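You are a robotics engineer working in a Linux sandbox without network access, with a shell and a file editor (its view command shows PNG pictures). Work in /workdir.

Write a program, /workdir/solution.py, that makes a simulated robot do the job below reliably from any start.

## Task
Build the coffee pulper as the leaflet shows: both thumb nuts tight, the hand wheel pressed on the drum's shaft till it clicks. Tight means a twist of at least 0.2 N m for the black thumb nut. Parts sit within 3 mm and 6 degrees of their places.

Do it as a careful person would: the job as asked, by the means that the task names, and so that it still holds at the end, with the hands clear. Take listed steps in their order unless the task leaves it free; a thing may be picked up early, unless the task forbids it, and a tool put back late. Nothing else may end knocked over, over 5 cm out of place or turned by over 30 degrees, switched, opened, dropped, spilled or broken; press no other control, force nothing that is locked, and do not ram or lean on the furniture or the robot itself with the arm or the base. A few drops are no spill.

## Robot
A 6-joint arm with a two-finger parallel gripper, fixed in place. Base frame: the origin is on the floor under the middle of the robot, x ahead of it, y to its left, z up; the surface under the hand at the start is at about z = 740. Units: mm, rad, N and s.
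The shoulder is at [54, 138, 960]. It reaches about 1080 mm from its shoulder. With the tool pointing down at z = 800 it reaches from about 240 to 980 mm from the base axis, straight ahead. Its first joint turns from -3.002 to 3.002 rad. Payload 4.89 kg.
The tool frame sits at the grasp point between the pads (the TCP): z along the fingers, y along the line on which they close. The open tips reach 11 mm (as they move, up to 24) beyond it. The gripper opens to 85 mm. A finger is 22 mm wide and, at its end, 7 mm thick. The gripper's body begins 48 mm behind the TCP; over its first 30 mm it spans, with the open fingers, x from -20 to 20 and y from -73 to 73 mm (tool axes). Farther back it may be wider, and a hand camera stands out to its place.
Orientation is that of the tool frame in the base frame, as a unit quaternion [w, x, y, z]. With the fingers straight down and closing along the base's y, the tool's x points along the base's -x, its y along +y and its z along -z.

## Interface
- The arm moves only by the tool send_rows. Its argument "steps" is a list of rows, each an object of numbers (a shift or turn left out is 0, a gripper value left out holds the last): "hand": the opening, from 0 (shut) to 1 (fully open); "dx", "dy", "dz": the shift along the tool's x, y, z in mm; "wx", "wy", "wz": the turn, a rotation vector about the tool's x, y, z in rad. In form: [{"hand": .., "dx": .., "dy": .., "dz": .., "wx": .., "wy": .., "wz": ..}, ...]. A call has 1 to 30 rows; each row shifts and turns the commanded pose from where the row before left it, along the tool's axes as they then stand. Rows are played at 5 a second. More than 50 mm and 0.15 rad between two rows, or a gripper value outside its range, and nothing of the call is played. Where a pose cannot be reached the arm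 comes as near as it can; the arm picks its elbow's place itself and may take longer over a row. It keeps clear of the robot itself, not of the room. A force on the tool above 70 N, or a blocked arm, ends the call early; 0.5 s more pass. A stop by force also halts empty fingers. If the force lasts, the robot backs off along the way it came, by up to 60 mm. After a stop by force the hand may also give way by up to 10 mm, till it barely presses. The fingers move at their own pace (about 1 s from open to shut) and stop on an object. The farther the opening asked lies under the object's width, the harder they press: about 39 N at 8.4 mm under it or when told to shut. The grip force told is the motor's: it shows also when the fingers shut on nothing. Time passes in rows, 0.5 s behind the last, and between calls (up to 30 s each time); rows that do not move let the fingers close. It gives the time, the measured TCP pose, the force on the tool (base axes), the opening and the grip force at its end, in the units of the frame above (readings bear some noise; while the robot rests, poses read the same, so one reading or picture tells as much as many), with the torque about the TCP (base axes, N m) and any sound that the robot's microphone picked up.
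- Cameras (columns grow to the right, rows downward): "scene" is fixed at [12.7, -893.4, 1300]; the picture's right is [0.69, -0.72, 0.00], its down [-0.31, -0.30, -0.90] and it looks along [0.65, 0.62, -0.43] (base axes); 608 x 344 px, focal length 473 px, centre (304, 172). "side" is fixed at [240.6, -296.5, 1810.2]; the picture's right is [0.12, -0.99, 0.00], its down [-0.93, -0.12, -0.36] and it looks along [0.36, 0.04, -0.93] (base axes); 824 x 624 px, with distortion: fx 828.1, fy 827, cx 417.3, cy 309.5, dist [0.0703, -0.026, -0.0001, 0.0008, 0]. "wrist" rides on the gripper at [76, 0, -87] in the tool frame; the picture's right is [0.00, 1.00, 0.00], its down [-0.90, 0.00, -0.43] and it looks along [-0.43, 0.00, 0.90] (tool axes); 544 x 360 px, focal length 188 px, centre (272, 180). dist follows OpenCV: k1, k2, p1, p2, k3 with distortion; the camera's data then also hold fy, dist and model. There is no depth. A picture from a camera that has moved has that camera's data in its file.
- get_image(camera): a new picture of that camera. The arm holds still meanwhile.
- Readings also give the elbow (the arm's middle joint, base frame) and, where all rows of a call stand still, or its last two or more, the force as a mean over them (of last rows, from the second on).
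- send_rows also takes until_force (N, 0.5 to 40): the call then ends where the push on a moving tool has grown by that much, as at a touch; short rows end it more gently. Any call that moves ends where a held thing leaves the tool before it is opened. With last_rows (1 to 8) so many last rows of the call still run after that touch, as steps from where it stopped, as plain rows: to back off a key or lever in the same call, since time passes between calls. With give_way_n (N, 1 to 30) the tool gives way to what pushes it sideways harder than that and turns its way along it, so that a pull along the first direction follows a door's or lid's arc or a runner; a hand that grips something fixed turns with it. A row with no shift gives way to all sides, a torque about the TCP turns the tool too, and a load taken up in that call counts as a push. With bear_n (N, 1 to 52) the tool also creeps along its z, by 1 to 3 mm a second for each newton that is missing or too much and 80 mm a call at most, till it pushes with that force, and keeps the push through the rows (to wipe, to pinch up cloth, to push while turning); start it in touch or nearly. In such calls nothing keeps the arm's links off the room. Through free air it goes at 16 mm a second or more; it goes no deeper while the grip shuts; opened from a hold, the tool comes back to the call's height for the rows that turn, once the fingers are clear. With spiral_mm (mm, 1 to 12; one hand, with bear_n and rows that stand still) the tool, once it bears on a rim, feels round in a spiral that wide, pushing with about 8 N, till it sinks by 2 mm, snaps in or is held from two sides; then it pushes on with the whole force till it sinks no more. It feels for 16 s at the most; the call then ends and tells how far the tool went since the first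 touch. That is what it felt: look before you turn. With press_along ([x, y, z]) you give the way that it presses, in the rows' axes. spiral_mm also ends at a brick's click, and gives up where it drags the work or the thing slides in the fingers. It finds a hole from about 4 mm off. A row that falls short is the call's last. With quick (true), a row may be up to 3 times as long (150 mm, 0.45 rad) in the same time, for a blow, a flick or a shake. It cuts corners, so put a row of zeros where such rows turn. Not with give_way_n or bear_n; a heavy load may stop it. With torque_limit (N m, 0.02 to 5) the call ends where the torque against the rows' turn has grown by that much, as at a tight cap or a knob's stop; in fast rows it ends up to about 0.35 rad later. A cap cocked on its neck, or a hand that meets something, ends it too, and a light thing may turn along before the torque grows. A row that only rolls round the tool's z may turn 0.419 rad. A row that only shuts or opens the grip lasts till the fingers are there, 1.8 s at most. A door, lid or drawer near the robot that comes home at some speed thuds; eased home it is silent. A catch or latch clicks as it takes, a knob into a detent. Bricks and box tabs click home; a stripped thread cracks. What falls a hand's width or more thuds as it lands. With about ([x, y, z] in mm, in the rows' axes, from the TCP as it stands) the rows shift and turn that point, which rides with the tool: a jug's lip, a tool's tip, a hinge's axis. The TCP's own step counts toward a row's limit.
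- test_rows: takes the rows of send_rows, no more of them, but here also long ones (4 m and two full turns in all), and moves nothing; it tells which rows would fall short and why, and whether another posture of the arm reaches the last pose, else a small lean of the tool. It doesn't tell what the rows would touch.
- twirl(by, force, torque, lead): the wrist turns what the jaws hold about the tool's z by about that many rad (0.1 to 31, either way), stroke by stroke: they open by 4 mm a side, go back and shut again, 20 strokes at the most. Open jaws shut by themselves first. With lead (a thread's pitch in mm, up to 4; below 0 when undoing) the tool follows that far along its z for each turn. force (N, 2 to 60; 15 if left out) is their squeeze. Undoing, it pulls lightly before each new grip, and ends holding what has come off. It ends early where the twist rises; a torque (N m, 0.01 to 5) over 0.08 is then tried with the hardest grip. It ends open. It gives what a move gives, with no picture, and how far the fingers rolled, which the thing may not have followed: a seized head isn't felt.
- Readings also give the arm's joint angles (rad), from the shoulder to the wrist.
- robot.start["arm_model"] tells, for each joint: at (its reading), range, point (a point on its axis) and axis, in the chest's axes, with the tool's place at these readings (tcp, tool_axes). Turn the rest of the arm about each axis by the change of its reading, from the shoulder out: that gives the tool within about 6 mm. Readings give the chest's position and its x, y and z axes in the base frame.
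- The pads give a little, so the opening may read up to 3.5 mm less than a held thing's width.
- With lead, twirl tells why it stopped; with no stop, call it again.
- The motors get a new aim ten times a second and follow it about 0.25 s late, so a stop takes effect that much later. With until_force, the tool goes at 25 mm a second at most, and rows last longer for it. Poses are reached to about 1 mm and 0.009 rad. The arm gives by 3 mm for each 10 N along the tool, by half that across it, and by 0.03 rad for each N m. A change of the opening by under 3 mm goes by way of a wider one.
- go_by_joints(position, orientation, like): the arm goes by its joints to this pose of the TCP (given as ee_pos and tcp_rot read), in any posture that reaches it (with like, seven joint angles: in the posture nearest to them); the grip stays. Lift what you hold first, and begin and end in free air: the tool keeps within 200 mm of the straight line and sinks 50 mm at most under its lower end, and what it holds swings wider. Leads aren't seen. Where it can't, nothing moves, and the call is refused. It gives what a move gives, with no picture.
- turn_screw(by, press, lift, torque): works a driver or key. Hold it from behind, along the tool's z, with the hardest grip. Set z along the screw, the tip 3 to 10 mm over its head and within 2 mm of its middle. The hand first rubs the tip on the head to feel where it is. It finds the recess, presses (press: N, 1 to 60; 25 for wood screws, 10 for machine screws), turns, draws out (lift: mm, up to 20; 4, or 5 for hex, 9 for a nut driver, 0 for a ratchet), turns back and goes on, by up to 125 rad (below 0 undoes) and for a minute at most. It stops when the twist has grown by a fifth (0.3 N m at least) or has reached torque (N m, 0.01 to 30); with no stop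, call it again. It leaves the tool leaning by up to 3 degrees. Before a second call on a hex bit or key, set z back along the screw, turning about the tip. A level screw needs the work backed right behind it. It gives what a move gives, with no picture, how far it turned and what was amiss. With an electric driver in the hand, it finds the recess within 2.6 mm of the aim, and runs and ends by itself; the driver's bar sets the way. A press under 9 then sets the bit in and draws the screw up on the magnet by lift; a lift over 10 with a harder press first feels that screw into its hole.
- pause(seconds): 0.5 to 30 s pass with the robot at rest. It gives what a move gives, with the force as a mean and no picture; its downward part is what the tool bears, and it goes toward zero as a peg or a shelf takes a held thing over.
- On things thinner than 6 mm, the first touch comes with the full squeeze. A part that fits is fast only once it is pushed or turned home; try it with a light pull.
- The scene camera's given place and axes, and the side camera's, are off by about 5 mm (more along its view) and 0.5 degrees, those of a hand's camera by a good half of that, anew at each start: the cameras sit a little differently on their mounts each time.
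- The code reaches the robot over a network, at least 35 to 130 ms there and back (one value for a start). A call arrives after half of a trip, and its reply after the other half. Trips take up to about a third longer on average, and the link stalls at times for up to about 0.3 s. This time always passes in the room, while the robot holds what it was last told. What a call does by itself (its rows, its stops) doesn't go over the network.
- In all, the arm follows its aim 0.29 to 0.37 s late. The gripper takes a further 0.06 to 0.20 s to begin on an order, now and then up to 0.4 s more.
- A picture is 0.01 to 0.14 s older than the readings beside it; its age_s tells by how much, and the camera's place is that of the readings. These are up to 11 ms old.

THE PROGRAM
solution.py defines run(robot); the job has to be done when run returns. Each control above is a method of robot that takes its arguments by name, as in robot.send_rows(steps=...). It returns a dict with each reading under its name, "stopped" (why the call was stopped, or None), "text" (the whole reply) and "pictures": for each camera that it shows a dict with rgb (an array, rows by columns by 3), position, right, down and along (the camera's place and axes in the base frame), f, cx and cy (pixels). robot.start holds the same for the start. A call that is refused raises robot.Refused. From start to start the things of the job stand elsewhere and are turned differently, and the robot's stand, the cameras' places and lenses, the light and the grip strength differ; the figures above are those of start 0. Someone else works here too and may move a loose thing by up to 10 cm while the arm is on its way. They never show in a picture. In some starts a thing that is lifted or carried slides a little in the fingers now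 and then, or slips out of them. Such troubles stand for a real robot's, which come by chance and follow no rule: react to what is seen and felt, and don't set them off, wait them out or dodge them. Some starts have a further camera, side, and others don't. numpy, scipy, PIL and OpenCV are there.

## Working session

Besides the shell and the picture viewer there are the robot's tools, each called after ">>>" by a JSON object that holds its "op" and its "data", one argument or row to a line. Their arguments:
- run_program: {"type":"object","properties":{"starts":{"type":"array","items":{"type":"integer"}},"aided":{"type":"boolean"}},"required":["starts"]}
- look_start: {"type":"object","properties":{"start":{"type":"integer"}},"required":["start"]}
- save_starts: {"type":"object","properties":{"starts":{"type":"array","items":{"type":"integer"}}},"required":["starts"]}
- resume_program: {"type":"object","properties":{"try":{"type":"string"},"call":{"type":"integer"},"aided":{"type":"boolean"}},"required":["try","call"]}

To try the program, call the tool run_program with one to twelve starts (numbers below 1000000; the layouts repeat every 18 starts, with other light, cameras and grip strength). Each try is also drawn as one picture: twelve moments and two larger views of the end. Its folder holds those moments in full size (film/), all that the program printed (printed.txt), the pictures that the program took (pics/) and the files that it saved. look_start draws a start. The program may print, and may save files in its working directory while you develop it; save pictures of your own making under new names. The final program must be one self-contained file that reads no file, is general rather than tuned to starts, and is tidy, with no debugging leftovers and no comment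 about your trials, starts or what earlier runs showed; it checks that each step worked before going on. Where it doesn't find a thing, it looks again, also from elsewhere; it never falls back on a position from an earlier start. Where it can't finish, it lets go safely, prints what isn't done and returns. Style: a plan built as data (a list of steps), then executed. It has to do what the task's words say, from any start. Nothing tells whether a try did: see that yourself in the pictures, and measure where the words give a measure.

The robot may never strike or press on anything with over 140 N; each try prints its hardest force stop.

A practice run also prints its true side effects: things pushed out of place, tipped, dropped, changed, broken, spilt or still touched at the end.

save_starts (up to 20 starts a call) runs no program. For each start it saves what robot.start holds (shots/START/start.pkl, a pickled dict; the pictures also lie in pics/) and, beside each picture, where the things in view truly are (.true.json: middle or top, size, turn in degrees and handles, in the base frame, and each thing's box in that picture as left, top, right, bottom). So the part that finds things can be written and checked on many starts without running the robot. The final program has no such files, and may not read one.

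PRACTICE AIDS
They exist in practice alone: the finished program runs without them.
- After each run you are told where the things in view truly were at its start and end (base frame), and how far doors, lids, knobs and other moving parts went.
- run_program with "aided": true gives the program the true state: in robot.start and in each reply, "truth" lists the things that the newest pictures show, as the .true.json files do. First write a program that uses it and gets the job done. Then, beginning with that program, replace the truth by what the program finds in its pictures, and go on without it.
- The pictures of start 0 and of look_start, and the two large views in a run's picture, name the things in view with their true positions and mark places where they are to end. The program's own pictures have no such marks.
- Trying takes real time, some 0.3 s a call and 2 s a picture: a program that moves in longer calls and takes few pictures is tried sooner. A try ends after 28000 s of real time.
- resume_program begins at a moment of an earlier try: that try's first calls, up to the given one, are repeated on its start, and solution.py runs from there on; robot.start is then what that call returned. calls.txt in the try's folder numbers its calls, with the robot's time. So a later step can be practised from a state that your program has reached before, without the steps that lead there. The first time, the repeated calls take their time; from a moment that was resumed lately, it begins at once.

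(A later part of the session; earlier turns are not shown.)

```bash
cd /workdir && cat src/c_vision.py
```

```text
# ---------------------------------------------------------------- pictures

GAMMA = 1.5


def sample(image, uv, how=cv2.INTER_LINEAR):
    return cv2.remap(image, uv.astype(np.float32), None, how)


def log_colours(rgb):
    """log(red / green), log(blue / green) and log brightness (against the picture's median) of each pixel."""
    r, g, b = cv2.split(np.log(cv2.GaussianBlur(rgb.astype(np.float32), (0, 0), 0.7) + 8))
    light = (r + g + b) / 3
    return cv2.merge([r - g, b - g, light - np.median(light[:len(light) * 2 // 3:3, ::3])])


class Picture:
    """A picture of the hand's camera, with the gripper masked out, and with it a held thing if one is given."""

    def __init__(self, data, tool, width, mount, held=None):
        self.rgb = np.ascontiguousarray(data["rgb"], np.uint8)
        axes = Rotation.from_matrix(np.stack([data["right"], data["down"], data["along"]], 1)).as_matrix()
        self.camera = pose(data["position"], axes)
        self.f, self.centre = data["f"], np.array([data["cx"], data["cy"]]) - 0.5
        self.size = np.array(self.rgb.shape[1::-1])
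        hand = np.zeros(self.rgb.shape[:2], np.uint8)
        bodies = [(piece, tool) for piece in gripper(round(min(width, FULL_OPEN))).pieces[:-3]]
        for piece, T in bodies + ([(piece, held.pose) for piece in held.kind.shape.pieces] if held else []):
            cv2.fillConvexPoly(hand, self.silhouette(piece, inv(self.camera @ mount) @ T), 1)
        self.free = 1 - cv2.dilate(hand, np.ones((9, 9), np.uint8))
        self.free[:3] = self.free[-3:] = self.free[:, :3] = self.free[:, -3:] = 0

    def silhouette(self, piece, M):
        return cv2.convexHull(self.project(apply(M, piece.corners)).round().astype(np.int32))

    def unexplained(self, things, mount):
        """The open part of the picture without the things. Of a low piece, on which parts may lie, only the rim counts."""
        free = self.free.copy()
        for thing in things:
            M = inv(self.camera @ mount) @ thing.pose
            for piece in thing.kind.shape.pieces:
                if apply(M, piece.corners)[:, 2].min() > 5:
                    hull = self.silhouette(piece, M)
                    cv2.polylines(free, [hull], True, 0, 4)
                    if apply(thing.pose, piece.corners)[:, 2].max() > BOARD_Z + 0.5:
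                        cv2.fillConvexPoly(free, hull, 0)
        return free

    def project(self, Q):
        return Q[..., :2] / np.maximum(Q[..., 2:], 1) * self.f + self.centre

    def shows(self, Q):
        """Whether points (in the camera's frame) fall on the open part of the picture."""
        u, v = np.clip(self.project(Q).round(), 0, self.size - 1).astype(int).T
        return (self.free[v, u] > 0) & (Q[:, 2] > 20)

    @cached_property
    def slopes(self):
        """The change of each colour along the columns and along the rows."""
        light = cv2.GaussianBlur((self.rgb.astype(np.float32) / 255) ** GAMMA, (0, 0), 0.6)
        gain = 255 / 32 / GAMMA * (cv2.GaussianBlur(light, (0, 0), 1.5) + 0.005) ** (1 / GAMMA - 1)
        return cv2.Scharr(light, -1, 1, 0) * gain, cv2.Scharr(light, -1, 0, 1) * gain

    @cached_property
    def colours(self):
        return log_colours(self.rgb)

    def find_edges(self, Q, along, reach):
        """For points on edges (in the camera's frame): the normals in the picture, how far along them the likeliest
        edge lies (pixels), and how clear it is (0 to 1)."""
        uv, normals = self.project(Q), unit(along[:, :2] - Q[:, :2] / Q[:, 2:] * along[:, 2:])[:, ::-1] * (-1, 1)
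        steps = np.arange(-2 * reach - 1, 2 * reach + 1.01, 0.5)
        du, dv = (sample(slope, uv[:, None] + steps[:, None] * normals[:, None], cv2.INTER_CUBIC) for slope in self.slopes)
        nu, nv = normals.T.astype(np.float32)[:, :, None, None]
        athwart, lengthwise = np.linalg.norm(du * nu + dv * nv, axis=2), np.linalg.norm(dv * nu - du * nv, axis=2)
        a, b, c = athwart[:, :-2], athwart[:, 1:-1], athwart[:, 2:]
        offsets = steps[1:-1] + 0.25 * (a - c) / np.minimum(a - 2 * b + c, -1e-6)
        strength = np.maximum(b - 1.5 * lengthwise[:, 1:-1], 0) ** 2
        strength = strength / (strength + 25) * ((b >= a) & (b > c))
        best = np.arange(len(uv)), (strength * np.exp(-0.5 * (offsets / reach) ** 2)).argmax(1)
        return normals, np.where(strength[best] > 0, offsets[best], 0), strength[best]


@dataclass(eq=False)
class Thing:
    """score: how well pictures have borne the pose out, at how many points. An awkward thing needs looks from all sides."""
    kind: Kind
    pose: np.ndarray
    score: float = 0.0
    points: int = 0
    awkward: bool = False

    @property
    def middle(self):
        return apply(self.pose, self.kind.shape.middle)


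# How far a fit may stray from its first guess: three shifts (mm), then three turns (degrees).
LOOSE = (10, 10, 5, 8, 8, 15)
FREE = (10, 10, 10, 15, 15, 15)
LEVEL = (10, 10, 0.01, 0.01, 0.01, 15)
NUDGED = (1, 1, 0.01, 0.01, 0.01, 1)
SEATED = (0.7, 0.7, 0.5, 0.7, 0.7, 1)
HELD = (0.7, 0.4, 0.4, 0.3, 1, 0.3)
TURNED = (0.7, 0.4, 0.4, 0.3, 3, 0.3)
SLID = (0.4, 0.4, 3, 0.5, 3, 0.5)
MOUNT = (3, 3, 3, 0.3, 0.3, 0.3)
LIKELY, SURE = 0.25, 0.45


def stiffness(spread):
    return 1 / np.array([*spread[:3], *np.radians(spread[3:])]) ** 2


class Vision:
    """Finds things in pictures. mount is the camera's true pose in its given one."""

    def __init__(self):
        self.mount = np.eye(4)
        self.wood = np.array([0.13, -0.24, 0])

    def balance(self, pictures):
        """Takes the colour of the table's wood from the pictures."""
        colours = np.vstack([p.colours[p.free > 0][::11] for p in pictures])
        self.wood[:2] = np.median(colours[(np.abs(colours - (0.25, -0.41, 0)) < (0.2, 0.29, 1)).all(1), :2], axis=0)

    def tinted(self, colours, tint):
        """How well colours agree with a tint, from 0 to 1."""
        return np.exp(-0.5 * np.square((colours - np.float32(self.wood + tint[0])) / np.float32(tint[1])).sum(-1))

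    def seen_edges(self, thing, picture, others):
        """The points and directions of a thing's edges that the picture can show, in the thing's frame."""
        camera = picture.camera @ self.mount
        eye = camera[:3, 3]
        points, along = thing.kind.shape.outline(apply(inv(thing.pose), eye))
        keep = picture.shows(apply(inv(camera) @ thing.pose, points))
        keep &= np.linalg.norm(np.cross(unit(apply(thing.pose, points) - eye), along @ thing.pose[:3, :3].T), axis=1) > 0.25
        for other in others:
            apart = np.linalg.norm(np.cross(other.middle - eye, unit(thing.middle - eye)))
            if keep.any() and apart < thing.kind.shape.radius + other.kind.shape.radius:
                M = inv(other.pose)
                keep[keep] = ~other.kind.shape.hides(apply(M @ thing.pose, points[keep] + 0.6 * thing.pose[2, :3]), apply(M, eye))
        return points[keep], along[keep]

    def fit(self, thing, pictures, others=(), spread=LOOSE, reaches=(4, 3, 2, 1.5, 1), pivot=None, marks=None, calibrate=False):
        """The thing moved so that its edges lie on those of the pictures. Its score is the share that is borne out.

        spread counts along the axes of the pivot, by default the base's axes at the thing's middle.
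        marks are edges to use in place of the shape's.
        """
        pivot = pose(thing.middle) if pivot is None else pivot
        prior = np.concatenate([stiffness(spread), stiffness(MOUNT) * (3 if calibrate else 1e9)])
        state = np.concatenate([np.zeros(6), self.mount[:3, 3], rotvec(self.mount)]) if calibrate else np.zeros(12)
        found = Thing(thing.kind, thing.pose)
        for count, reach in enumerate(reaches):
            if count % 3 == 0:
                seen = [(picture, *(marks or self.seen_edges(found, picture, others))) for picture in pictures]
            H, b, borne = np.diag(prior), -prior * state, 0.0
            for picture, points, along in seen:
                if len(points) == 0:
                    continue
                camera = picture.camera @ self.mount
                M = inv(camera) @ found.pose
                Q = apply(M, points)
                normals, offsets, strength = picture.find_edges(Q, along @ M[:3, :3].T, reach)
                slope = np.hstack([normals, -(normals * Q[:, :2]).sum(1, keepdims=True) / Q[:, 2:]]) * picture.f / Q[:, 2:]
                N = inv(pivot) @ camera
                pull = slope @ N[:3, :3].T
                J = np.hstack([pull, np.cross(apply(N, Q) - state[:3], pull), -slope, -np.cross(Q, slope)])
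                weight = strength / (1 + (offsets / (0.4 * reach)) ** 2)
                H, b = H + J.T @ (J * weight[:, None]), b + J.T @ (weight * offsets)
                borne += strength @ np.exp(-0.5 * (offsets / 0.7) ** 2)
            state += np.linalg.solve(H, b)
            found.pose = pivot @ pose(state[:3]) @ spin(state[3:6]) @ inv(pivot) @ thing.pose
            found.points = sum(len(points) for _, points, _ in seen)
            found.score = borne / (found.points + 15)
            if calibrate:
                self.mount = pose(state[6:9]) @ spin(state[9:])
        return found

    def tint_share(self, thing, pictures, others):
        """How well the pictures show the thing's colour where its body would be."""
        shares = []
        for picture in pictures:
            camera = picture.camera @ self.mount
            points = apply(thing.pose, thing.kind.shape.core)
            points = points[picture.shows(apply(inv(camera), points))]
            for other in others:
                M = inv(other.pose)
                points = points[~other.kind.shape.hides(apply(M, points), apply(M, camera[:3, 3]))]
            if len(points):
                uv = picture.project(apply(inv(camera), points))
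                shares += list(self.tinted(sample(picture.colours, uv[None])[0], thing.kind.tint))
        return sum(shares) / (len(shares) + 10)

    def judge(self, thing, pictures, others, spread, reaches=(5, 4, 3, 2, 1.5, 1)):
        """Fits a thing, and scores it by its edges, its colour, and whether it could lie so."""
        found = self.fit(thing, pictures, others, spread, reaches)
        found.score *= min(1.0, self.tint_share(found, pictures, others) / 0.4)
        found.score -= oddness(found, others) if thing.kind.pinches else 0
        return found

    def resolve(self, thing, pictures, others):
        """The best of a thing's poses near a guess. A look-alike or a leaning pose has to fit clearly better."""
        options = []
        for index, like in enumerate((np.eye(4), *thing.kind.likes)):
            guess, handicap = Thing(thing.kind, thing.pose @ like), 0.02 * (index > 0)
            options += [(self.judge(levelled(guess, z), pictures, others, LEVEL), handicap) for z in floors(thing.kind)]
            if thing.kind.pinches:
                options.append((self.judge(guess, pictures, others, LOOSE), handicap + 0.08))
        return max(options, key=lambda option: option[0].score - option[1])[0]

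    def marks(self, part, pads, picture):
        """The clear edges of a held part just where a picture shows them, in the part's frame."""
        found, eye = self.fit(part, [picture], (), HELD, (3, 2, 1.5, 1), pads), inv(picture.camera @ self.mount)
        points, along = self.seen_edges(found, picture, ())
        if len(points) == 0:
            return points, along
        Q = apply(eye @ found.pose, points)
        normals, offsets, strength = picture.find_edges(Q, along @ (eye @ found.pose)[:3, :3].T, 1.5)
        Q[:, :2] += normals * offsets[:, None] * Q[:, 2:] / picture.f
        return apply(inv(eye @ part.pose), Q)[strength > 0.5], along[strength > 0.5]

    def slid(self, part, pads, picture, marks):
        """The pose of a part that has clearly slid or turned between the pads, else None. Sliding down is likeliest."""
        pivot, options = pads @ spin(math.atan2(-pads[2, 0], -pads[2, 2]) * Y), []
        for x, z, angle in itertools.product((0, 3, -3), (0, 4, 8) if marks else (0,), (0, 8, -8)):
            guess = Thing(part.kind, pivot @ shift(x, 0, z) @ turn(Y, angle) @ inv(pivot) @ part.pose)
            found = self.fit(guess, [picture], (), SLID if marks else TURNED, (4, 3, 2, 1.5, 1, 1), pivot, marks)
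            slide = inv(pivot) @ found.pose @ inv(part.pose) @ pivot
            off, angle = gap(slide, np.eye(4))
            options.append((found.score - 0.015 * abs(slide[0, 3]) - 0.004 * (off + angle), off > 1.5 or angle > 3, found.pose))
        merit, far, T = max(options, key=lambda option: option[0])
        return T if far and merit > self.fit(part, [picture], (), HELD, (2, 1.5, 1), pads, marks).score + 0.1 else None

    def polish(self, thing, pictures, others):
        """The best level fit that is reached by steps from a thing's pose."""
        for _ in range(3):
            guesses = (Thing(thing.kind, pose(step) @ thing.pose) for step in circle(0, Z, 12, 6)[0])
            best = max((self.judge(guess, pictures, others, LEVEL) for guess in guesses), key=lambda t: t.score)
            if best.score < thing.score + 0.02:
                break
            thing = best
        return thing

    def locate(self, kind, pictures, others, around, half):
        """The best match for a kind within a square of the table; rare rests are tried if the usual one fails."""
        fits = []
        for rests in filter(None, (kind.rests[:1], kind.rests[1:])):
            guesses = self.search(kind, pictures, others, around, half, rests)
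            guesses = [guess for guess in guesses if guess.score >= guesses[0].score - 0.15]
            judged = sorted((self.judge(guess, pictures, others, LEVEL) for guess in guesses), key=lambda t: -t.score)
            fits += [self.resolve(self.polish(thing, pictures, others), pictures, others) for thing in judged[:2]]
            if max(thing.score for thing in fits) > SURE:
                break
        return max(fits, key=lambda t: t.score)

    def locate_tumbled(self, part, pictures, others):
        """The best match for a part in any pose near its guessed one."""
        def judged(T):
            return self.judge(Thing(part.kind, T), pictures, others, FREE)

        fits = [judged(T) for T in Space(self, part, pictures, others).search()]
        for guess in sorted(fits, key=lambda t: -t.score)[:3]:
            fits += [judged(guess.pose @ like) for like in (np.eye(4), *part.kind.likes)]
        best = max(fits, key=lambda t: t.score)
        fits += [judged(best.pose @ pose(step * axis)) for axis in np.eye(3) for step in (-12, -5, 5, 12)]
        return max(fits, key=lambda t: t.score)

    def search(self, kind, pictures, others, around, half, rests, count=14):
        """The likeliest poses of a kind at rest within a square of the table, best first."""
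        cell = float(np.clip(kind.shape.radius / 20, 2, 8))
        margin = math.ceil(kind.shape.radius / cell) + 6
        size = 2 * math.ceil(half / cell)
        view = Overhead(self, pictures, others, kind.tint, np.subtract(around[:2], (size / 2 + margin) * cell), cell, size + 2 * margin)
        guesses = [shift(z=z) @ turn(Z, yaw) @ rest for rest in rests for yaw in distinct_yaws(kind, rest) for z in floors(kind)]
        best, which = np.full((size, size), -1.0, np.float32), np.zeros((size, size), int)
        for index, guess in enumerate(guesses):
            score = view.match(kind, guess, margin)
            which[score > best] = index
            best = np.maximum(best, score)
        found = []
        for rank in range(count):
            row, column = np.unravel_index(best.argmax(), best.shape)
            at = view.corner + (np.array([column, row]) + margin) * cell
            found.append(Thing(kind, shift(*at) @ guesses[which[row, column]], best[row, column]))
            cv2.circle(best, (int(column), int(row)), 5 if rank < 3 else 12, -1.0, -1)
        return found


def floors(kind):
    return (TABLE_Z, BOARD_Z) if kind.pinches else (TABLE_Z,)


def levelled(thing, z):
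    """The thing in its nearest rest, on a floor at this height."""
    rest = max(thing.kind.rests, key=lambda rest: rest[2, :3] @ thing.pose[2, :3])
    down = thing.pose[:3, :3] @ -rest[2, :3]
    if thing.kind.round and abs(rest[2, 2]) < 0.1:
        down = -unit(Z - thing.pose[2, 2] * thing.pose[:3, 2])
    T = spin(unit(np.cross(down, -Z)) * math.radians(degrees_between(down, -Z)), thing.middle) @ thing.pose
    return Thing(thing.kind, shift(z=z - apply(T, thing.kind.shape.corners)[:, 2].min()) @ T)


def oddness(part, others):
    """What speaks against a pose: that the part runs into things, or leans on nothing."""
    skin = apply(part.pose, part.kind.shape.skin)
    rooms = {other: other.kind.shape.least_depth(apply(inv(other.pose), skin), 5) for other in others}
    overlap = -min([skin[:, 2].min() - TABLE_Z, *(room for other, room in rooms.items() if other.kind is not BOARD)])
    unpropped = min(rooms.values(), default=5) >= 5 and gap(part.pose, levelled(part, TABLE_Z).pose)[1] > 10
    return 0.04 * max(overlap - 3, 0) + 0.08 * unpropped


def misfit(kind, T, U):
    """By how many mm and degrees a pose is off another, as far as it matters for the kind."""
    if kind.round or kind is WHEEL:
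        return np.linalg.norm((T - U)[:3, 3]), degrees_between(T[:3, 2], U[:3, 2])
    return min((gap(T @ twin @ pose(kind.shape.middle), U @ pose(kind.shape.middle)) for twin in kind.twins), key=sum)


def distinct_yaws(kind, rest):
    """Headings that cover all looks of a kind at a rest."""
    if kind.round and abs(rest[2, 2]) > 0.9:
        return [0]
    half_turn = inv(rest) @ turn(Z, 180) @ rest
    return range(0, 180 if any(gap(half_turn, twin)[1] < 1 for twin in kind.twins) else 360, 3 if kind is LEAFLET else 6)


class Overhead:
    """What several pictures agree on, the known things aside, as maps of level planes above the table."""

    def __init__(self, vision, pictures, known, tint, corner, cell, size):
        self.corner, self.cell, self.size = corner, cell, size
        self.layers, self.outlines, self.views = {}, {}, []
        for picture in pictures:
            camera = picture.camera @ vision.mount
            blur = 0.35 * cell * picture.f / (camera[2, 3] - TABLE_Z)
            image = cv2.merge([*cv2.split(picture.rgb.astype(np.float32)), vision.tinted(picture.colours, tint)])
            self.views.append((picture, camera, cv2.GaussianBlur(image, (0, 0), blur), picture.unexplained(known, vision.mount)))

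    def cells(self, points):
        return ((points[:, :2] - self.corner) / self.cell).round().astype(int)

    def layer(self, z):
        """For the plane at a height: the evidence for an edge in each of eight directions, then for the tint."""
        level = round((z - TABLE_Z) / self.cell / 2)
        if level not in self.layers:
            z = TABLE_Z + level * self.cell * 2
            plane = np.array([[self.cell, 0, self.corner[0]], [0, self.cell, self.corner[1]], [0, 0, z], [0, 0, 1]])
            total = np.zeros((4, self.size, self.size), np.float32)
            for picture, camera, *sources in self.views:
                lens = np.array([[picture.f, 0, picture.centre[0]], [0, picture.f, picture.centre[1]], [0, 0, 1]])
                flat, shown = (cv2.warpPerspective(source, lens @ (inv(camera) @ plane)[:3], (self.size,) * 2,
                                                   flags=cv2.INTER_LINEAR | cv2.WARP_INVERSE_MAP) for source in sources)
                grid = np.arange(self.size, dtype=np.float32)
                ahead = (inv(camera) @ plane)[2].astype(np.float32)
                shown = cv2.erode(shown, np.ones((3, 3))) * (ahead[0] * grid + ahead[1] * grid[:, None] + ahead[2] > 20)
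                dx, dy = (cv2.Scharr(flat, -1, k, 1 - k, scale=1 / 32) for k in (1, 0))
                xx, yy, xy = (cv2.transform(a * b, np.float32([[1, 1, 1, 0]])) for a, b in ((dx, dx), (dy, dy), (dx, dy)))
                weight = shown / (xx + yy + 100)
                total += [(yy - xx) * weight, -2 * xy * weight, flat[..., 3] * shown, shown]
            cosine, sine, tint = total[:3] / (total[3] + 0.7)
            self.layers[level] = [cosine * math.cos(a) + sine * math.sin(a) for a in np.arange(8) * np.pi / 4] + [tint]
        return self.layers[level]

    def match(self, kind, guess, margin):
        """A map of how well the kind would fit, were the guess shifted there."""
        shape, eye = kind.shape, apply(inv(guess), (0, 0, guess[2, 3] + 350))
        key = tuple(guess[2, :3].round(3))
        if key not in self.outlines:
            eyes = circle(eye, guess[2, :3], 130, 4)[0]
            lines = np.vstack([np.hstack(shape.outline(eye)) for eye in eyes])
            lines = lines[(np.abs(lines[:, 3:] @ guess[2, :3]) < 0.95) & (apply(guess, lines[:, :3])[:, 2] < TABLE_Z + 130)]
            self.outlines[key] = np.hsplit(np.random.default_rng(0).permutation(lines)[:140], 2)
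        points, along = apply(guess, self.outlines[key][0]), self.outlines[key][1] @ guess[:3, :3].T
        directions = (np.arctan2(along[:, 1], along[:, 0]) * 8 / np.pi).round().astype(int) % 8
        corners, ways = apply(guess, shape.corners), circle(0, Z, 1, 16)[0]
        halo = corners[(corners @ ways.T).argmax(0)] + 4 * self.cell * ways
        halo[:, 2] = corners[:, 2].min()
        core = apply(guess, shape.core)
        core = core[core[:, 2] < TABLE_Z + 130][:30]
        size, score = self.size - 2 * margin, 0
        for places, channels, weight in ((points, directions, 1), (core, [8] * len(core), 0.4), (halo, [8] * len(halo), -0.2)):
            total = np.zeros((size, size), np.float32)
            for (column, row), z, channel in zip((places[:, :2] / self.cell).round().astype(int) + margin, places[:, 2], channels):
                total += self.layer(z)[channel][row:row + size, column:column + size]
            score = score + total * (weight / len(places))
        return score


class Space:
    """The room round a part's guessed place, in small cubes: which pictures see each, and whether it has the part's tint."""
    CELL, HEIGHT = 5.0, 240.0

    def __init__(self, vision, part, pictures, known):
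        kind, half = part.kind, 110 + part.kind.shape.radius
        self.part, self.kind, self.random = part, kind, np.random.default_rng(0)
        self.corner = np.array([*part.middle[:2] - half, TABLE_Z - self.CELL / 2])
        self.size = (np.array([2 * half, 2 * half, self.HEIGHT]) / self.CELL).astype(int)
        self.cubes = self.corner + self.CELL * np.indices(self.size).reshape(3, -1).T
        self.sights = unit([way for way in itertools.product((-1, 0, 1), repeat=3) if any(way)])
        self.outlines = np.array([self.random.choice(np.hstack(kind.shape.outline(kind.shape.middle + 250 * way)), 40)
                                  for way in self.sights], np.float32)
        solid = np.ones(self.size, bool)
        solid[1:-1, 1:-1, 1:-1] = False
        solid = solid.ravel()
        self.views, tint, count = [], 0, 0
        for picture in pictures:
            camera = picture.camera @ vision.mount
            Q = apply(inv(camera), self.cubes)
            seen = picture.shows(Q) & ~solid
            for thing in known:
                shape, eye, points = thing.kind.shape, apply(inv(thing.pose), camera[:3, 3]), apply(inv(thing.pose), self.cubes)
                near = seen & (np.linalg.norm(np.cross(unit(points - eye), shape.middle - eye), axis=1) < shape.radius)
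                for some in np.array_split(np.flatnonzero(near), 20):
                    seen[some] = ~shape.hides(points[some], eye) if len(some) else False
            u, v = np.clip(picture.project(Q).round(), 0, picture.size - 1).astype(int).T
            tint = tint + seen * np.log(vision.tinted(picture.colours, kind.tint)[v, u] + 0.05)
            count = count + seen
            xx, yy, xy = ((picture.slopes[i] * picture.slopes[k]).sum(2) for i, k in ((0, 0), (1, 1), (0, 1)))
            self.views.append((picture, camera, seen, np.dstack([yy - xx, -2 * xy]) / (xx + yy + 60)[..., None]))
        self.tint = np.exp(tint / np.maximum(count, 1)) * count / (count + 0.7)

    def index(self, points):
        return np.ravel_multi_index(tuple(np.moveaxis(((points - self.corner) / self.CELL).round().astype(int), -1, 0)), self.size, "clip")

    def score(self, R, at, blur):
        """How well the kind would fit, turned by each R and with its middle at each point."""
        middle = self.kind.shape.middle
        total, count = 0, 0
        for picture, camera, seen, edges in self.views:
            lines = self.outlines[(np.einsum("ni,nij->nj", camera[:3, 3] - at, R) @ self.sights.T).argmax(1)]
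            points = (lines[..., :3] - middle) @ R.transpose(0, 2, 1) + at[:, None]
            Q, along = apply(inv(camera), points), lines[..., 3:] @ (R.transpose(0, 2, 1) @ camera[:3, :3])
            du, dv = np.moveaxis(unit(along[..., :2] - Q[..., :2] / Q[..., 2:] * along[..., 2:]), -1, 0)
            cosine, sine = cv2.split(sample(cv2.GaussianBlur(edges, (0, 0), blur), picture.project(Q)))
            shown = seen[self.index(points)]
            total, count = total + (shown * (cosine * (du * du - dv * dv) + sine * 2 * du * dv)).sum(1), count + shown.sum(1)
        core = self.tint[self.index((self.kind.shape.core - middle) @ R.transpose(0, 2, 1) + at[:, None])]
        return total / (count + 40) * math.hypot(1, blur / 1.5) + core.mean(1)

    def draw(self, count, near):
        """Random turns and places of the middle where there is the tint: any, or ones near the guess."""
        shape, random = self.kind.shape, self.random
        odds = (self.tint ** 3 + 0.01) * np.exp(-0.5 * np.square((self.cubes - self.part.middle)[:, :2] / (35 if near else 90)).sum(1))
        R = Rotation.random(count, random).as_matrix()
        if near:
            R = Rotation.from_rotvec(random.normal(0, 0.4, (count, 3))).as_matrix() @ self.part.pose[:3, :3]
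        places = random.choice(self.cubes, count, p=odds / odds.sum())
        return R, places - (R @ (random.choice(shape.core, count) - shape.middle)[..., None])[..., 0]

    def climb(self, R, at):
        """Sifts poses, and improves them by ever smaller random steps. Returns the best that differ."""
        shape, random = self.kind.shape, self.random
        for keep, blur, step in ((400, 5, 0.25), (300, 5, 0.2), (250, 4, 0.15), (200, 4, 0.15), (150, 3, 0.1), (100, 3, 0.1), (80, 2, 0.06), (60, 2, 0.04)):
            best = np.argsort(-self.score(R, at, blur))[:keep]
            steps = step * random.normal(size=(keep, 12, 6)) * random.uniform(size=(keep, 12, 1)) * (np.arange(12) > 0)[:, None]
            R = Rotation.from_rotvec(steps[..., :3].reshape(-1, 3) * 1.5).as_matrix() @ np.repeat(R[best], 12, 0)
            at = (at[best, None] + steps[..., 3:] * shape.radius * 0.6).reshape(-1, 3)
            scores = self.score(R, at, blur).reshape(keep, 12)
            best = (12 * np.arange(keep) + scores.argmax(1))[np.argsort(-scores.max(1))]
            R, at = R[best], at[best]
        found = []
        for T in (pose(p, axes) @ pose(-shape.middle) for p, axes in zip(at, R)):
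            if all(np.less((8, 20), misfit(self.kind, T, U)).any() for U in found):
                found.append(T)
        return found[:8]

    def search(self):
        return self.climb(*self.draw(20000, False)) + self.climb(*self.draw(8000, True))
```

```bash
cd /workdir && cat src/d_arm.py src/e_plan.py
```

```text
# ---------------------------------------------------------------- the arm

DOWN = pose(axes=np.diag([-1.0, 1.0, -1.0]))
FULL_OPEN = 85.0
JOINT_MARGIN = 0.17


class Kinematics:
    """The arm with its elbow up: three parallel joints between a base joint and two wrist joints."""

    def __init__(self, start):
        model = start["arm_model"]
        p, axis = np.array(model["point"]), np.array(model["axis"])
        self.base = pose(start["chest position"], np.array(start["chest axes"]).T) @ pose(p[0])
        self.upper = np.linalg.norm(np.cross(p[3] - p[1], axis[1]))
        self.fore = np.linalg.norm(np.cross(p[4] - p[3], axis[1]))
        self.aside = (p[5] - p[0]) @ axis[1]
        self.ahead = (p[5] - p[6]) @ axis[5]
        self.hand = (model["tcp"] - p[5]) @ axis[6]
        self.low, self.high = np.delete(model["range"], 2, axis=0).T
        self.low[4], self.high[4] = 0.15, math.pi - 0.15

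    def joints(self, T, margin=0.0):
        """The joint angles for a tool pose, or for an array of them; NaN where it is out of reach."""
        T = inv(self.base) @ T @ shift(z=-self.hand) @ DOWN
        x, y, z = np.moveaxis(T[..., :3, 3], -1, 0)
        far = np.where(np.hypot(x, y) > self.aside + 120, np.hypot(x, y), np.nan)
        q1 = np.arctan2(y, x) - np.arcsin(self.aside / far)
        c, s = np.cos(q1)[..., None], np.sin(q1)[..., None]
        ahead, side = c * T[..., 0, :] + s * T[..., 1, :], c * T[..., 1, :] - s * T[..., 0, :]
        pitch = np.arctan2(ahead[..., 2], T[..., 2, 2])
        out, up = np.sqrt(far ** 2 - self.aside ** 2) - self.ahead * np.cos(pitch), z + self.ahead * np.sin(pitch)
        q3 = np.arccos(np.clip((out ** 2 + up ** 2 - self.upper ** 2 - self.fore ** 2) / (2 * self.upper * self.fore), -1, 1))
        q2 = np.arctan2(out, up) - np.arctan2(self.fore * np.sin(q3), self.upper + self.fore * np.cos(q3))
        q = np.stack([q1, q2, q3, q2 + q3 - pitch, np.arccos(np.clip(-side[..., 2], -1, 1)), -np.arctan2(side[..., 0], side[..., 1])], -1)
        return np.where(((q > self.low + margin) & (q < self.high - margin)).all(-1, keepdims=True), q, np.nan)

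    def reaches(self, T, margin=JOINT_MARGIN):
        return not np.isnan(self.joints(T, margin)).any()

    def chain(self, q):
        """The tool pose for joint angles, and the points: elbow, forearm's end, first and second wrist joint."""
        plane = self.base @ spin(q[0] * Z)
        elbow = self.upper * np.array([math.sin(q[1]), 0, math.cos(q[1])])
        end = elbow + self.fore * np.array([math.sin(q[1] + q[2]), 0, math.cos(q[1] + q[2])])
        first = plane @ pose(end + self.aside * Y) @ spin((q[1] + q[2] - q[3]) * Y)
        second = first @ shift(x=self.ahead) @ spin((math.pi / 2 - q[4]) * X) @ spin(-q[5] * Z)
        points = np.vstack([apply(plane, [elbow, end]), first[:3, 3], second[:3, 3]])
        return second @ DOWN @ shift(z=self.hand), points

    def sweep(self, A, B):
        """The poses after A on the way to B when all joints move evenly, one for each row."""
        qa, qb = self.joints(A), self.joints(B)
        count = 1
        while True:
            path = [A] + [self.chain(qa + s * (qb - qa))[0] for s in np.arange(1, count) / count] + [B]
            over = max(np.max(np.divide(gap(a, b), (40, 7.5))) for a, b in zip(path, path[1:]))
            if over <= 1 and np.abs(qb - qa).max() < 0.2 * count:
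                return path[1:]
            count = max(count + 1, math.ceil(count * over))


def blend(A, B, count):
    """Poses on the straight way from A to B, without A."""
    w = rotvec(inv(A) @ B)
    return [pose(A[:3, 3] + s * (B - A)[:3, 3], (A @ spin(s * w))[:3, :3]) for s in np.linspace(0, 1, count + 1)[1:]]


def straight(A, B, step):
    """The rows from A to B, none longer than a step."""
    far, angle = gap(A, B)
    return blend(A, B, max(math.ceil(far / step - 1e-6), math.ceil(angle / 7.5 - 1e-6), 0))


class Arm:
    """Moves the tool, and keeps the commanded pose (aim) beside the measured one (at)."""

    def __init__(self, robot):
        self.robot = robot
        self.kin = Kinematics(robot.start)
        self.opening = FULL_OPEN
        self.heard = ""
        self.read(robot.start)
        self.aim = self.at

    def read(self, reply):
        w, x, y, z = reply["tcp_rot"]
        self.reply = reply
        self.heard += str(reply.get("heard") or "")
        self.at = pose(reply["ee_pos"], Rotation.from_quat([x, y, z, w]).as_matrix())
        self.force = np.array(reply["force"])
        self.width = reply["grip_width"]

    def follow(self, path, **options):
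        """Plays a list of poses as rows. Returns why the arm stopped, or None."""
        for first in range(0, len(path), 30):
            rows = []
            for T in path[first:first + 30]:
                step = inv(self.aim) @ T
                values = [*step[:3, 3], *rotvec(step), self.opening / FULL_OPEN]
                rows.append(dict(zip(("dx", "dy", "dz", "wx", "wy", "wz", "hand"), map(float, values))))
                self.aim = T
            self.read(self.robot.send_rows(steps=rows, **options))
            if self.reply["stopped"] or "bear_n" in options:
                self.aim = self.at
            if self.reply["stopped"]:
                return self.reply["stopped"]
        return None

    def line(self, stops, step, **options):
        """Moves straight from stop to stop, by rows of a length."""
        return self.follow([T for A, B in zip([self.aim, *stops], stops) for T in straight(A, B, step)], **options)

    def twirl(self, **options):
        self.read(self.robot.twirl(**options))
        self.aim, self.opening = self.at, self.width
        return self.reply["stopped"]

    def grip(self, opening):
        self.opening = float(np.clip(opening, 0, FULL_OPEN))
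        return self.follow([self.aim] * 2)

    def settle(self, T, point=(0, 0, 0)):
        """Corrects the aim till a point of the tool really is where the pose T has it."""
        for count in range(7):
            miss = apply(T, point) - apply(self.at, point)
            if np.linalg.norm(miss * (1, 1, 0.7)) < 0.35 + 0.07 * count:
                break
            self.follow([pose(0.7 * miss) @ self.aim] * 2)


# ---------------------------------------------------------------- planning

LINK_RADIUS = 52.0
CRUISE_ROOM = 20.0
OVERLAP = 2.5
BACK = 45.0
LIFT = ((0, 0, 30),)
PICK_SPARE, RELEASE_SPARE = 10, 6


class Mishap(Exception):
    """Something did not go as planned; the step may be tried again."""


class NoWay(Mishap):
    """The arm cannot get to where it should go."""


def opening_for(width, spare):
    return round(min(width + spare, FULL_OPEN))


@dataclass(eq=False)
class Grasp:
    """The tool's pose in a part's frame."""
    kind: Kind
    tool: np.ndarray
    width: float
    cost: float = 0.0

    @cached_property
    def fits(self):
        """Whether the gripper gets to this hold without touching the part elsewhere."""
        stations = [(2, 0, 0.5)] + [(PICK_SPARE, back, 1.5) for back in (0, 15, 30, BACK)]
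        return all(clearance(gripper(opening_for(self.width, spare)), self.tool @ shift(z=-back), self.kind.shape, np.eye(4), 2) > least
                   for spare, back, least in stations)

    def part_at(self, tool):
        return Thing(self.kind, tool @ inv(self.tool))


@lru_cache(maxsize=None)
def all_grasps(kind):
    grasps = []
    for pinch in kind.pinches:
        for lean, bite, slide, flip in itertools.product(pinch.leans, pinch.bites, pinch.slides, (1, -1)):
            c, s = math.cos(math.radians(lean)), math.sin(math.radians(lean))
            approach, closing = c * pinch.approach + s * np.cross(pinch.closing, pinch.approach), flip * pinch.closing
            # Where the pads' middle line enters and leaves the patch.
            ends = np.sort([(np.array([-1, 1]) * max(half, 3) - start) / (rate or 1e-9)
                            for half, start, rate in zip(pinch.patch, (slide * c, -slide * s), (s, c))])
            enters, leaves = ends[:, 0].max(), ends[:, 1].min()
            if leaves - enters < 5:
                continue
            side = c * np.cross(pinch.closing, pinch.approach) - s * pinch.approach
            axes = np.stack([np.cross(closing, approach), closing, approach], 1)
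            tool = pose(pinch.centre + slide * side, axes) @ shift(z=enters + bite - tip_reach(pinch.width))
            cost = pinch.cost + max((10 - bite) / 4, (bite - 12) / 10, 0) + abs(slide) / 15 + 0.5 * abs(s)
            grasps.append(Grasp(kind, tool, pinch.width, cost))
    return grasps


class Bench:
    """The things on the table, the tool poses at which a grasp has missed, and the ways that the arm can take."""

    def __init__(self, kin):
        self.kin = kin
        self.things = []
        self.misses = []
        self.cruise_floor = TABLE_Z + 265

    def others(self, thing):
        return [other for other in self.things if other is not thing]

    def room(self, T, width, things, held=None, floor=TABLE_Z, limit=CRUISE_ROOM):
        """How far the arm, the gripper and a held part keep from the things and the floor; negative out of reach."""
        q = self.kin.joints(T)
        if np.isnan(q).any():
            return -math.inf
        knots = np.vstack([self.kin.chain(q)[1], apply(T, (0, 0, -200))])
        links = np.linspace(knots[:-1], knots[1:], 8).reshape(-1, 3)
        bodies = [(gripper(round(width)), T)] + ([(held.kind.shape, T @ inv(held.tool))] if held else [])
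        room = min(limit, links[:, 2].min() - LINK_RADIUS - TABLE_Z, *(apply(U, shape.corners)[:, 2].min() - floor for shape, U in bodies))
        for thing in things:
            if room > -OVERLAP:
                other, far = thing.kind.shape, room + thing.kind.berth
                room = min(other.least_depth(apply(inv(thing.pose), links), LINK_RADIUS + far) - LINK_RADIUS,
                           *(clearance(shape, U, other, thing.pose, far) for shape, U in bodies)) - thing.kind.berth
        return room

    def climb(self, T, z, slant=0):
        """T and the rows that lift it to a height, drawn in toward the robot where the arm would have to stretch."""
        inward, rows = unit((self.kin.base - T)[:3, 3] * (1, 1, 0)), [T]
        while rows[-1][2, 3] < z - 0.1:
            rise = min(z - rows[-1][2, 3], 25) * (Z + slant * (len(rows) < 4))
            ways = (pose(step * inward + rise) @ rows[-1] for step in (0, 5, 10, 15))
            rows.append(next((U for U in ways if self.kin.joints(U)[2] > 0.2), None))
            if rows[-1] is None:
                return rows[:-1]
        return rows

    def route(self, A, B, width, held):
        """The rows of the lowest clear way from A to B: up, across and down. Up and down slant where they must."""
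        def clear(rows, least, floor):
            halves = (T for a, b in zip(rows, rows[1:]) for T in blend(a, b, 2))
            return all(self.room(T, width, self.things, held, floor, least + 1) > least for T in halves)

        def way_up(T, z, least, slants):
            least = min(self.room(T, width, self.things, held) - 1.5, least)
            return next((rows for slant in slants for rows in [self.climb(T, z, slant)] if clear(rows, least, TABLE_Z)), None)

        aslant = [*circle(0, Z, 0.4, 8)[0], *circle(0, Z, 1, 8)[0]]
        for least, slants in ((10, [0]), (10, [0] + aslant), (3, [0] + aslant)) if self.kin.reaches(np.array([A, B]), 0) else ():
            for rise in (0, 25, 50, 80, 120, 170, 230, 300):
                up, down = (way_up(T, min(A[2, 3], B[2, 3]) + rise, least, slants) for T in (A, B))
                if not up or not down:
                    break
                over = [up[-1]] + self.kin.sweep(up[-1], down[-1])
                if clear(over, CRUISE_ROOM - 1, self.cruise_floor):
                    return up[1:] + over + down[::-1]
        raise NoWay("there is no clear way for the arm")

    def bearing(self, point):
        return heading(point - self.kin.base[:3, 3])

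    def viewpoint(self, target, width, held, distance, side=0.0, behind=0.12, yaw=0.0, lean=0.0):
        """A clear tool pose that shows a point from about a distance, the camera standing aside and behind by shares of it."""
        choices = itertools.product((0, 20, 35, 50), (0, 40, 80, 140, 220), (0, 30, -30, 60, -60))
        for more_lean, farther, more_yaw in sorted(choices, key=lambda c: c[0] / 20 + c[1] / 60 + abs(c[2]) / 30):
            far = distance + farther
            T = pose(target) @ turn(Z, self.bearing(target) + yaw + more_yaw) @ turn(Y, -lean - more_lean) @ DOWN
            T = T @ shift(behind * far - 76, side * far, 87 - far)
            if self.kin.reaches(T) and self.room(T, width, self.things, held, self.cruise_floor) >= CRUISE_ROOM:
                return T
        raise NoWay("there is no place to look from")

    def best_push(self, part, bare):
        """The pose of the shut hand and the level offset by which it best pushes a part into the open, or None."""
        shape, others, pushes = part.kind.shape, self.others(part), []
        skin, body = apply(part.pose, shape.skin), apply(part.pose, shape.core).mean(0)

        def part_room(offset):
            return min(clearance(shape, pose(offset) @ part.pose, other.kind.shape, other.pose, 60) for other in others)

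        now = part_room(0 * Z)
        for way in unit([sign * axis * (1, 1, 0) for axis in [*part.pose[:3, :3].T, *circle(0, Z, 1, 12)[0][:6]] for sign in (1, -1) if abs(axis[2]) < 0.7]):
            rooms = [part_room(far * way) for far in range(10, 121, 10)]
            for count in range(3, len(rooms) + 1):
                end = body + 10 * count * way
                if min(rooms[:count]) > min(now, 0) - 1 and np.linalg.norm((bare - end)[:, :2], axis=1).min(initial=np.inf) < 80:
                    pushes.append((min(rooms[count - 1], 40) - 1.5 * count, way, 10 * count))
        for _, way, far in sorted(pushes, key=lambda push: -push[0])[:40]:
            touched = skin[np.abs((skin - body) @ np.cross(Z, way)) < PAD_HALF]
            behind = ((touched - body) @ way).min()
            for lean, side, flip, lift in itertools.product((0, 20), (0, 25, -25, 45, -45), (0, 180), (2.5, 5, 12)):
                axes = turn(Z, heading(way)) @ turn(Y, -lean) @ turn(X, side) @ DOWN @ turn(Z, 90 + flip) @ shift(z=-tip_reach(0))
                low = apply(axes, gripper(0).corners)[:, 2].min()
                start = pose((*(body + (behind - 13) * way)[:2], skin[:, 2].min() + lift - low)) @ axes
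                rows = [pose(share * (far + 5) * way) @ start for share in np.linspace(0, 1, 8)]
                if (lift < np.ptp(touched[:, 2]) / 2 + 1 and self.kin.reaches(np.array(rows))
                        and all(self.room(start @ shift(z=-back), 0, self.things) > 1.5 for back in (0, BACK / 2, BACK))
                        and all(self.room(T, 0, others) > 1.5 for T in rows)):
                    return start, (far + 5) * way
        return None


class Site:
    """A pose at which a part is taken up or set down, and the offsets by which it comes there.

    It keeps the cost of each grasp at each twin of the pose. Collisions are worked out only for those that look best.
    A site that is not strict gives up the margins that a plan keeps for surprises.
    """

    def __init__(self, bench, part, T, way=LIFT, spare=PICK_SPARE, grasps=None, strict=True):
        self.bench, self.part, self.pose, self.way, self.spare, self.strict = bench, part, T, np.array(way, float), spare, strict
        self.least, self.margin = (1.5, JOINT_MARGIN) if strict else (-OVERLAP, JOINT_MARGIN / 2)
        self.grasps = grasps or all_grasps(part.kind)
        self.poses = T @ np.array(part.kind.twins)
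        tools = self.poses[:, None] @ np.array([grasp.tool for grasp in self.grasps])
        q, lean = bench.kin.joints(tools, self.margin), np.degrees(np.arccos(np.clip(-tools[..., 2, 2], -1, 1)))
        costs = (lean / 50) ** 2 + 0.08 * q[..., 5] ** 2 + (0.3 / q[..., 2]) ** 2 + [grasp.cost / 2 for grasp in self.grasps]
        for miss in bench.misses:
            M = inv(miss) @ tools
            costs += 2 * ((np.linalg.norm(M[..., :3, 3], axis=-1) < 10) & (np.abs(M[..., 1, 1]) > 0.93) & (M[..., 2, 2] > 0.93))
        body_height = tools[..., 2, 3] - 100 * tools[..., 2, 2]
        self.costs = np.where((lean < 105) & (body_height > TABLE_Z + 39) & ~np.isnan(costs), costs, np.inf)
        self.checked = np.zeros(costs.shape, bool)

    def check(self, twin, index):
        grasp = self.grasps[index]
        T, wide = self.poses[twin] @ grasp.tool, opening_for(grasp.width, self.spare)
        stations = [(T, wide, 0), (T, grasp.width, 0), (T @ shift(z=-BACK), wide, 3), (T @ shift(z=-BACK / 2), wide, 0),
                    *((pose(offset) @ T, grasp.width, 0) for offset in (*self.way, self.way[-1] / 2))]
        elbow = self.bench.kin.joints(np.array([U for U, _, _ in stations]), self.margin)[:, 2].min()
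        room = 12.0 if elbow > 0 and (not self.strict or grasp.fits) else -math.inf
        for U, width, extra in stations:
            if room > self.least:
                room = self.bench.room(U, width, self.bench.others(self.part), limit=room + extra) - extra
        self.costs[twin, index] += 4 / max(room, 1) - 1 / 3 + (0.2 / elbow) ** 2 if room > self.least else np.inf
        self.checked[twin, index] = True


@dataclass
class Move:
    grasp: Grasp
    start: np.ndarray
    end: np.ndarray
    source: Site
    target: Site
    cost: float


def link(source, target):
    """The cheapest way to carry a part from one site to another in one grasp, or None."""
    while True:
        totals = source.costs.min(0) + target.costs.min(0)
        index = totals.argmin()
        if np.isinf(totals[index]):
            return None
        twins = [site.costs[:, index].argmin() for site in (source, target)]
        unchecked = [(site, twin) for site, twin in zip((source, target), twins) if not site.checked[twin, index]]
        if not unchecked:
            return Move(source.grasps[index], source.poses[twins[0]], target.poses[twins[1]], source, target, totals[index])
        site, twin = unchecked[-1]
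        site.check(twin, index)


def first_move(source, goal, make_rests):
    """The first move toward the goal: straight there, or to a rest where the part can be taken anew; or None."""
    direct = link(source, goal)
    if direct and direct.cost < 10:
        return direct
    rests, onward = make_rests(), [(0.0, goal)]
    for _ in range(2):
        onward = [(cost + move.cost, rest) for rest in rests for cost, site in onward[:6] for move in [link(rest, site)] if move]
        onward.sort(key=lambda entry: entry[0])
        moves = [(cost + move.cost, move) for cost, rest in onward for move in [link(source, rest)] if move]
        if moves:
            cost, move = min(moves, key=lambda entry: entry[0])
            return direct if direct and direct.cost < cost + 2 else move
    return direct
```

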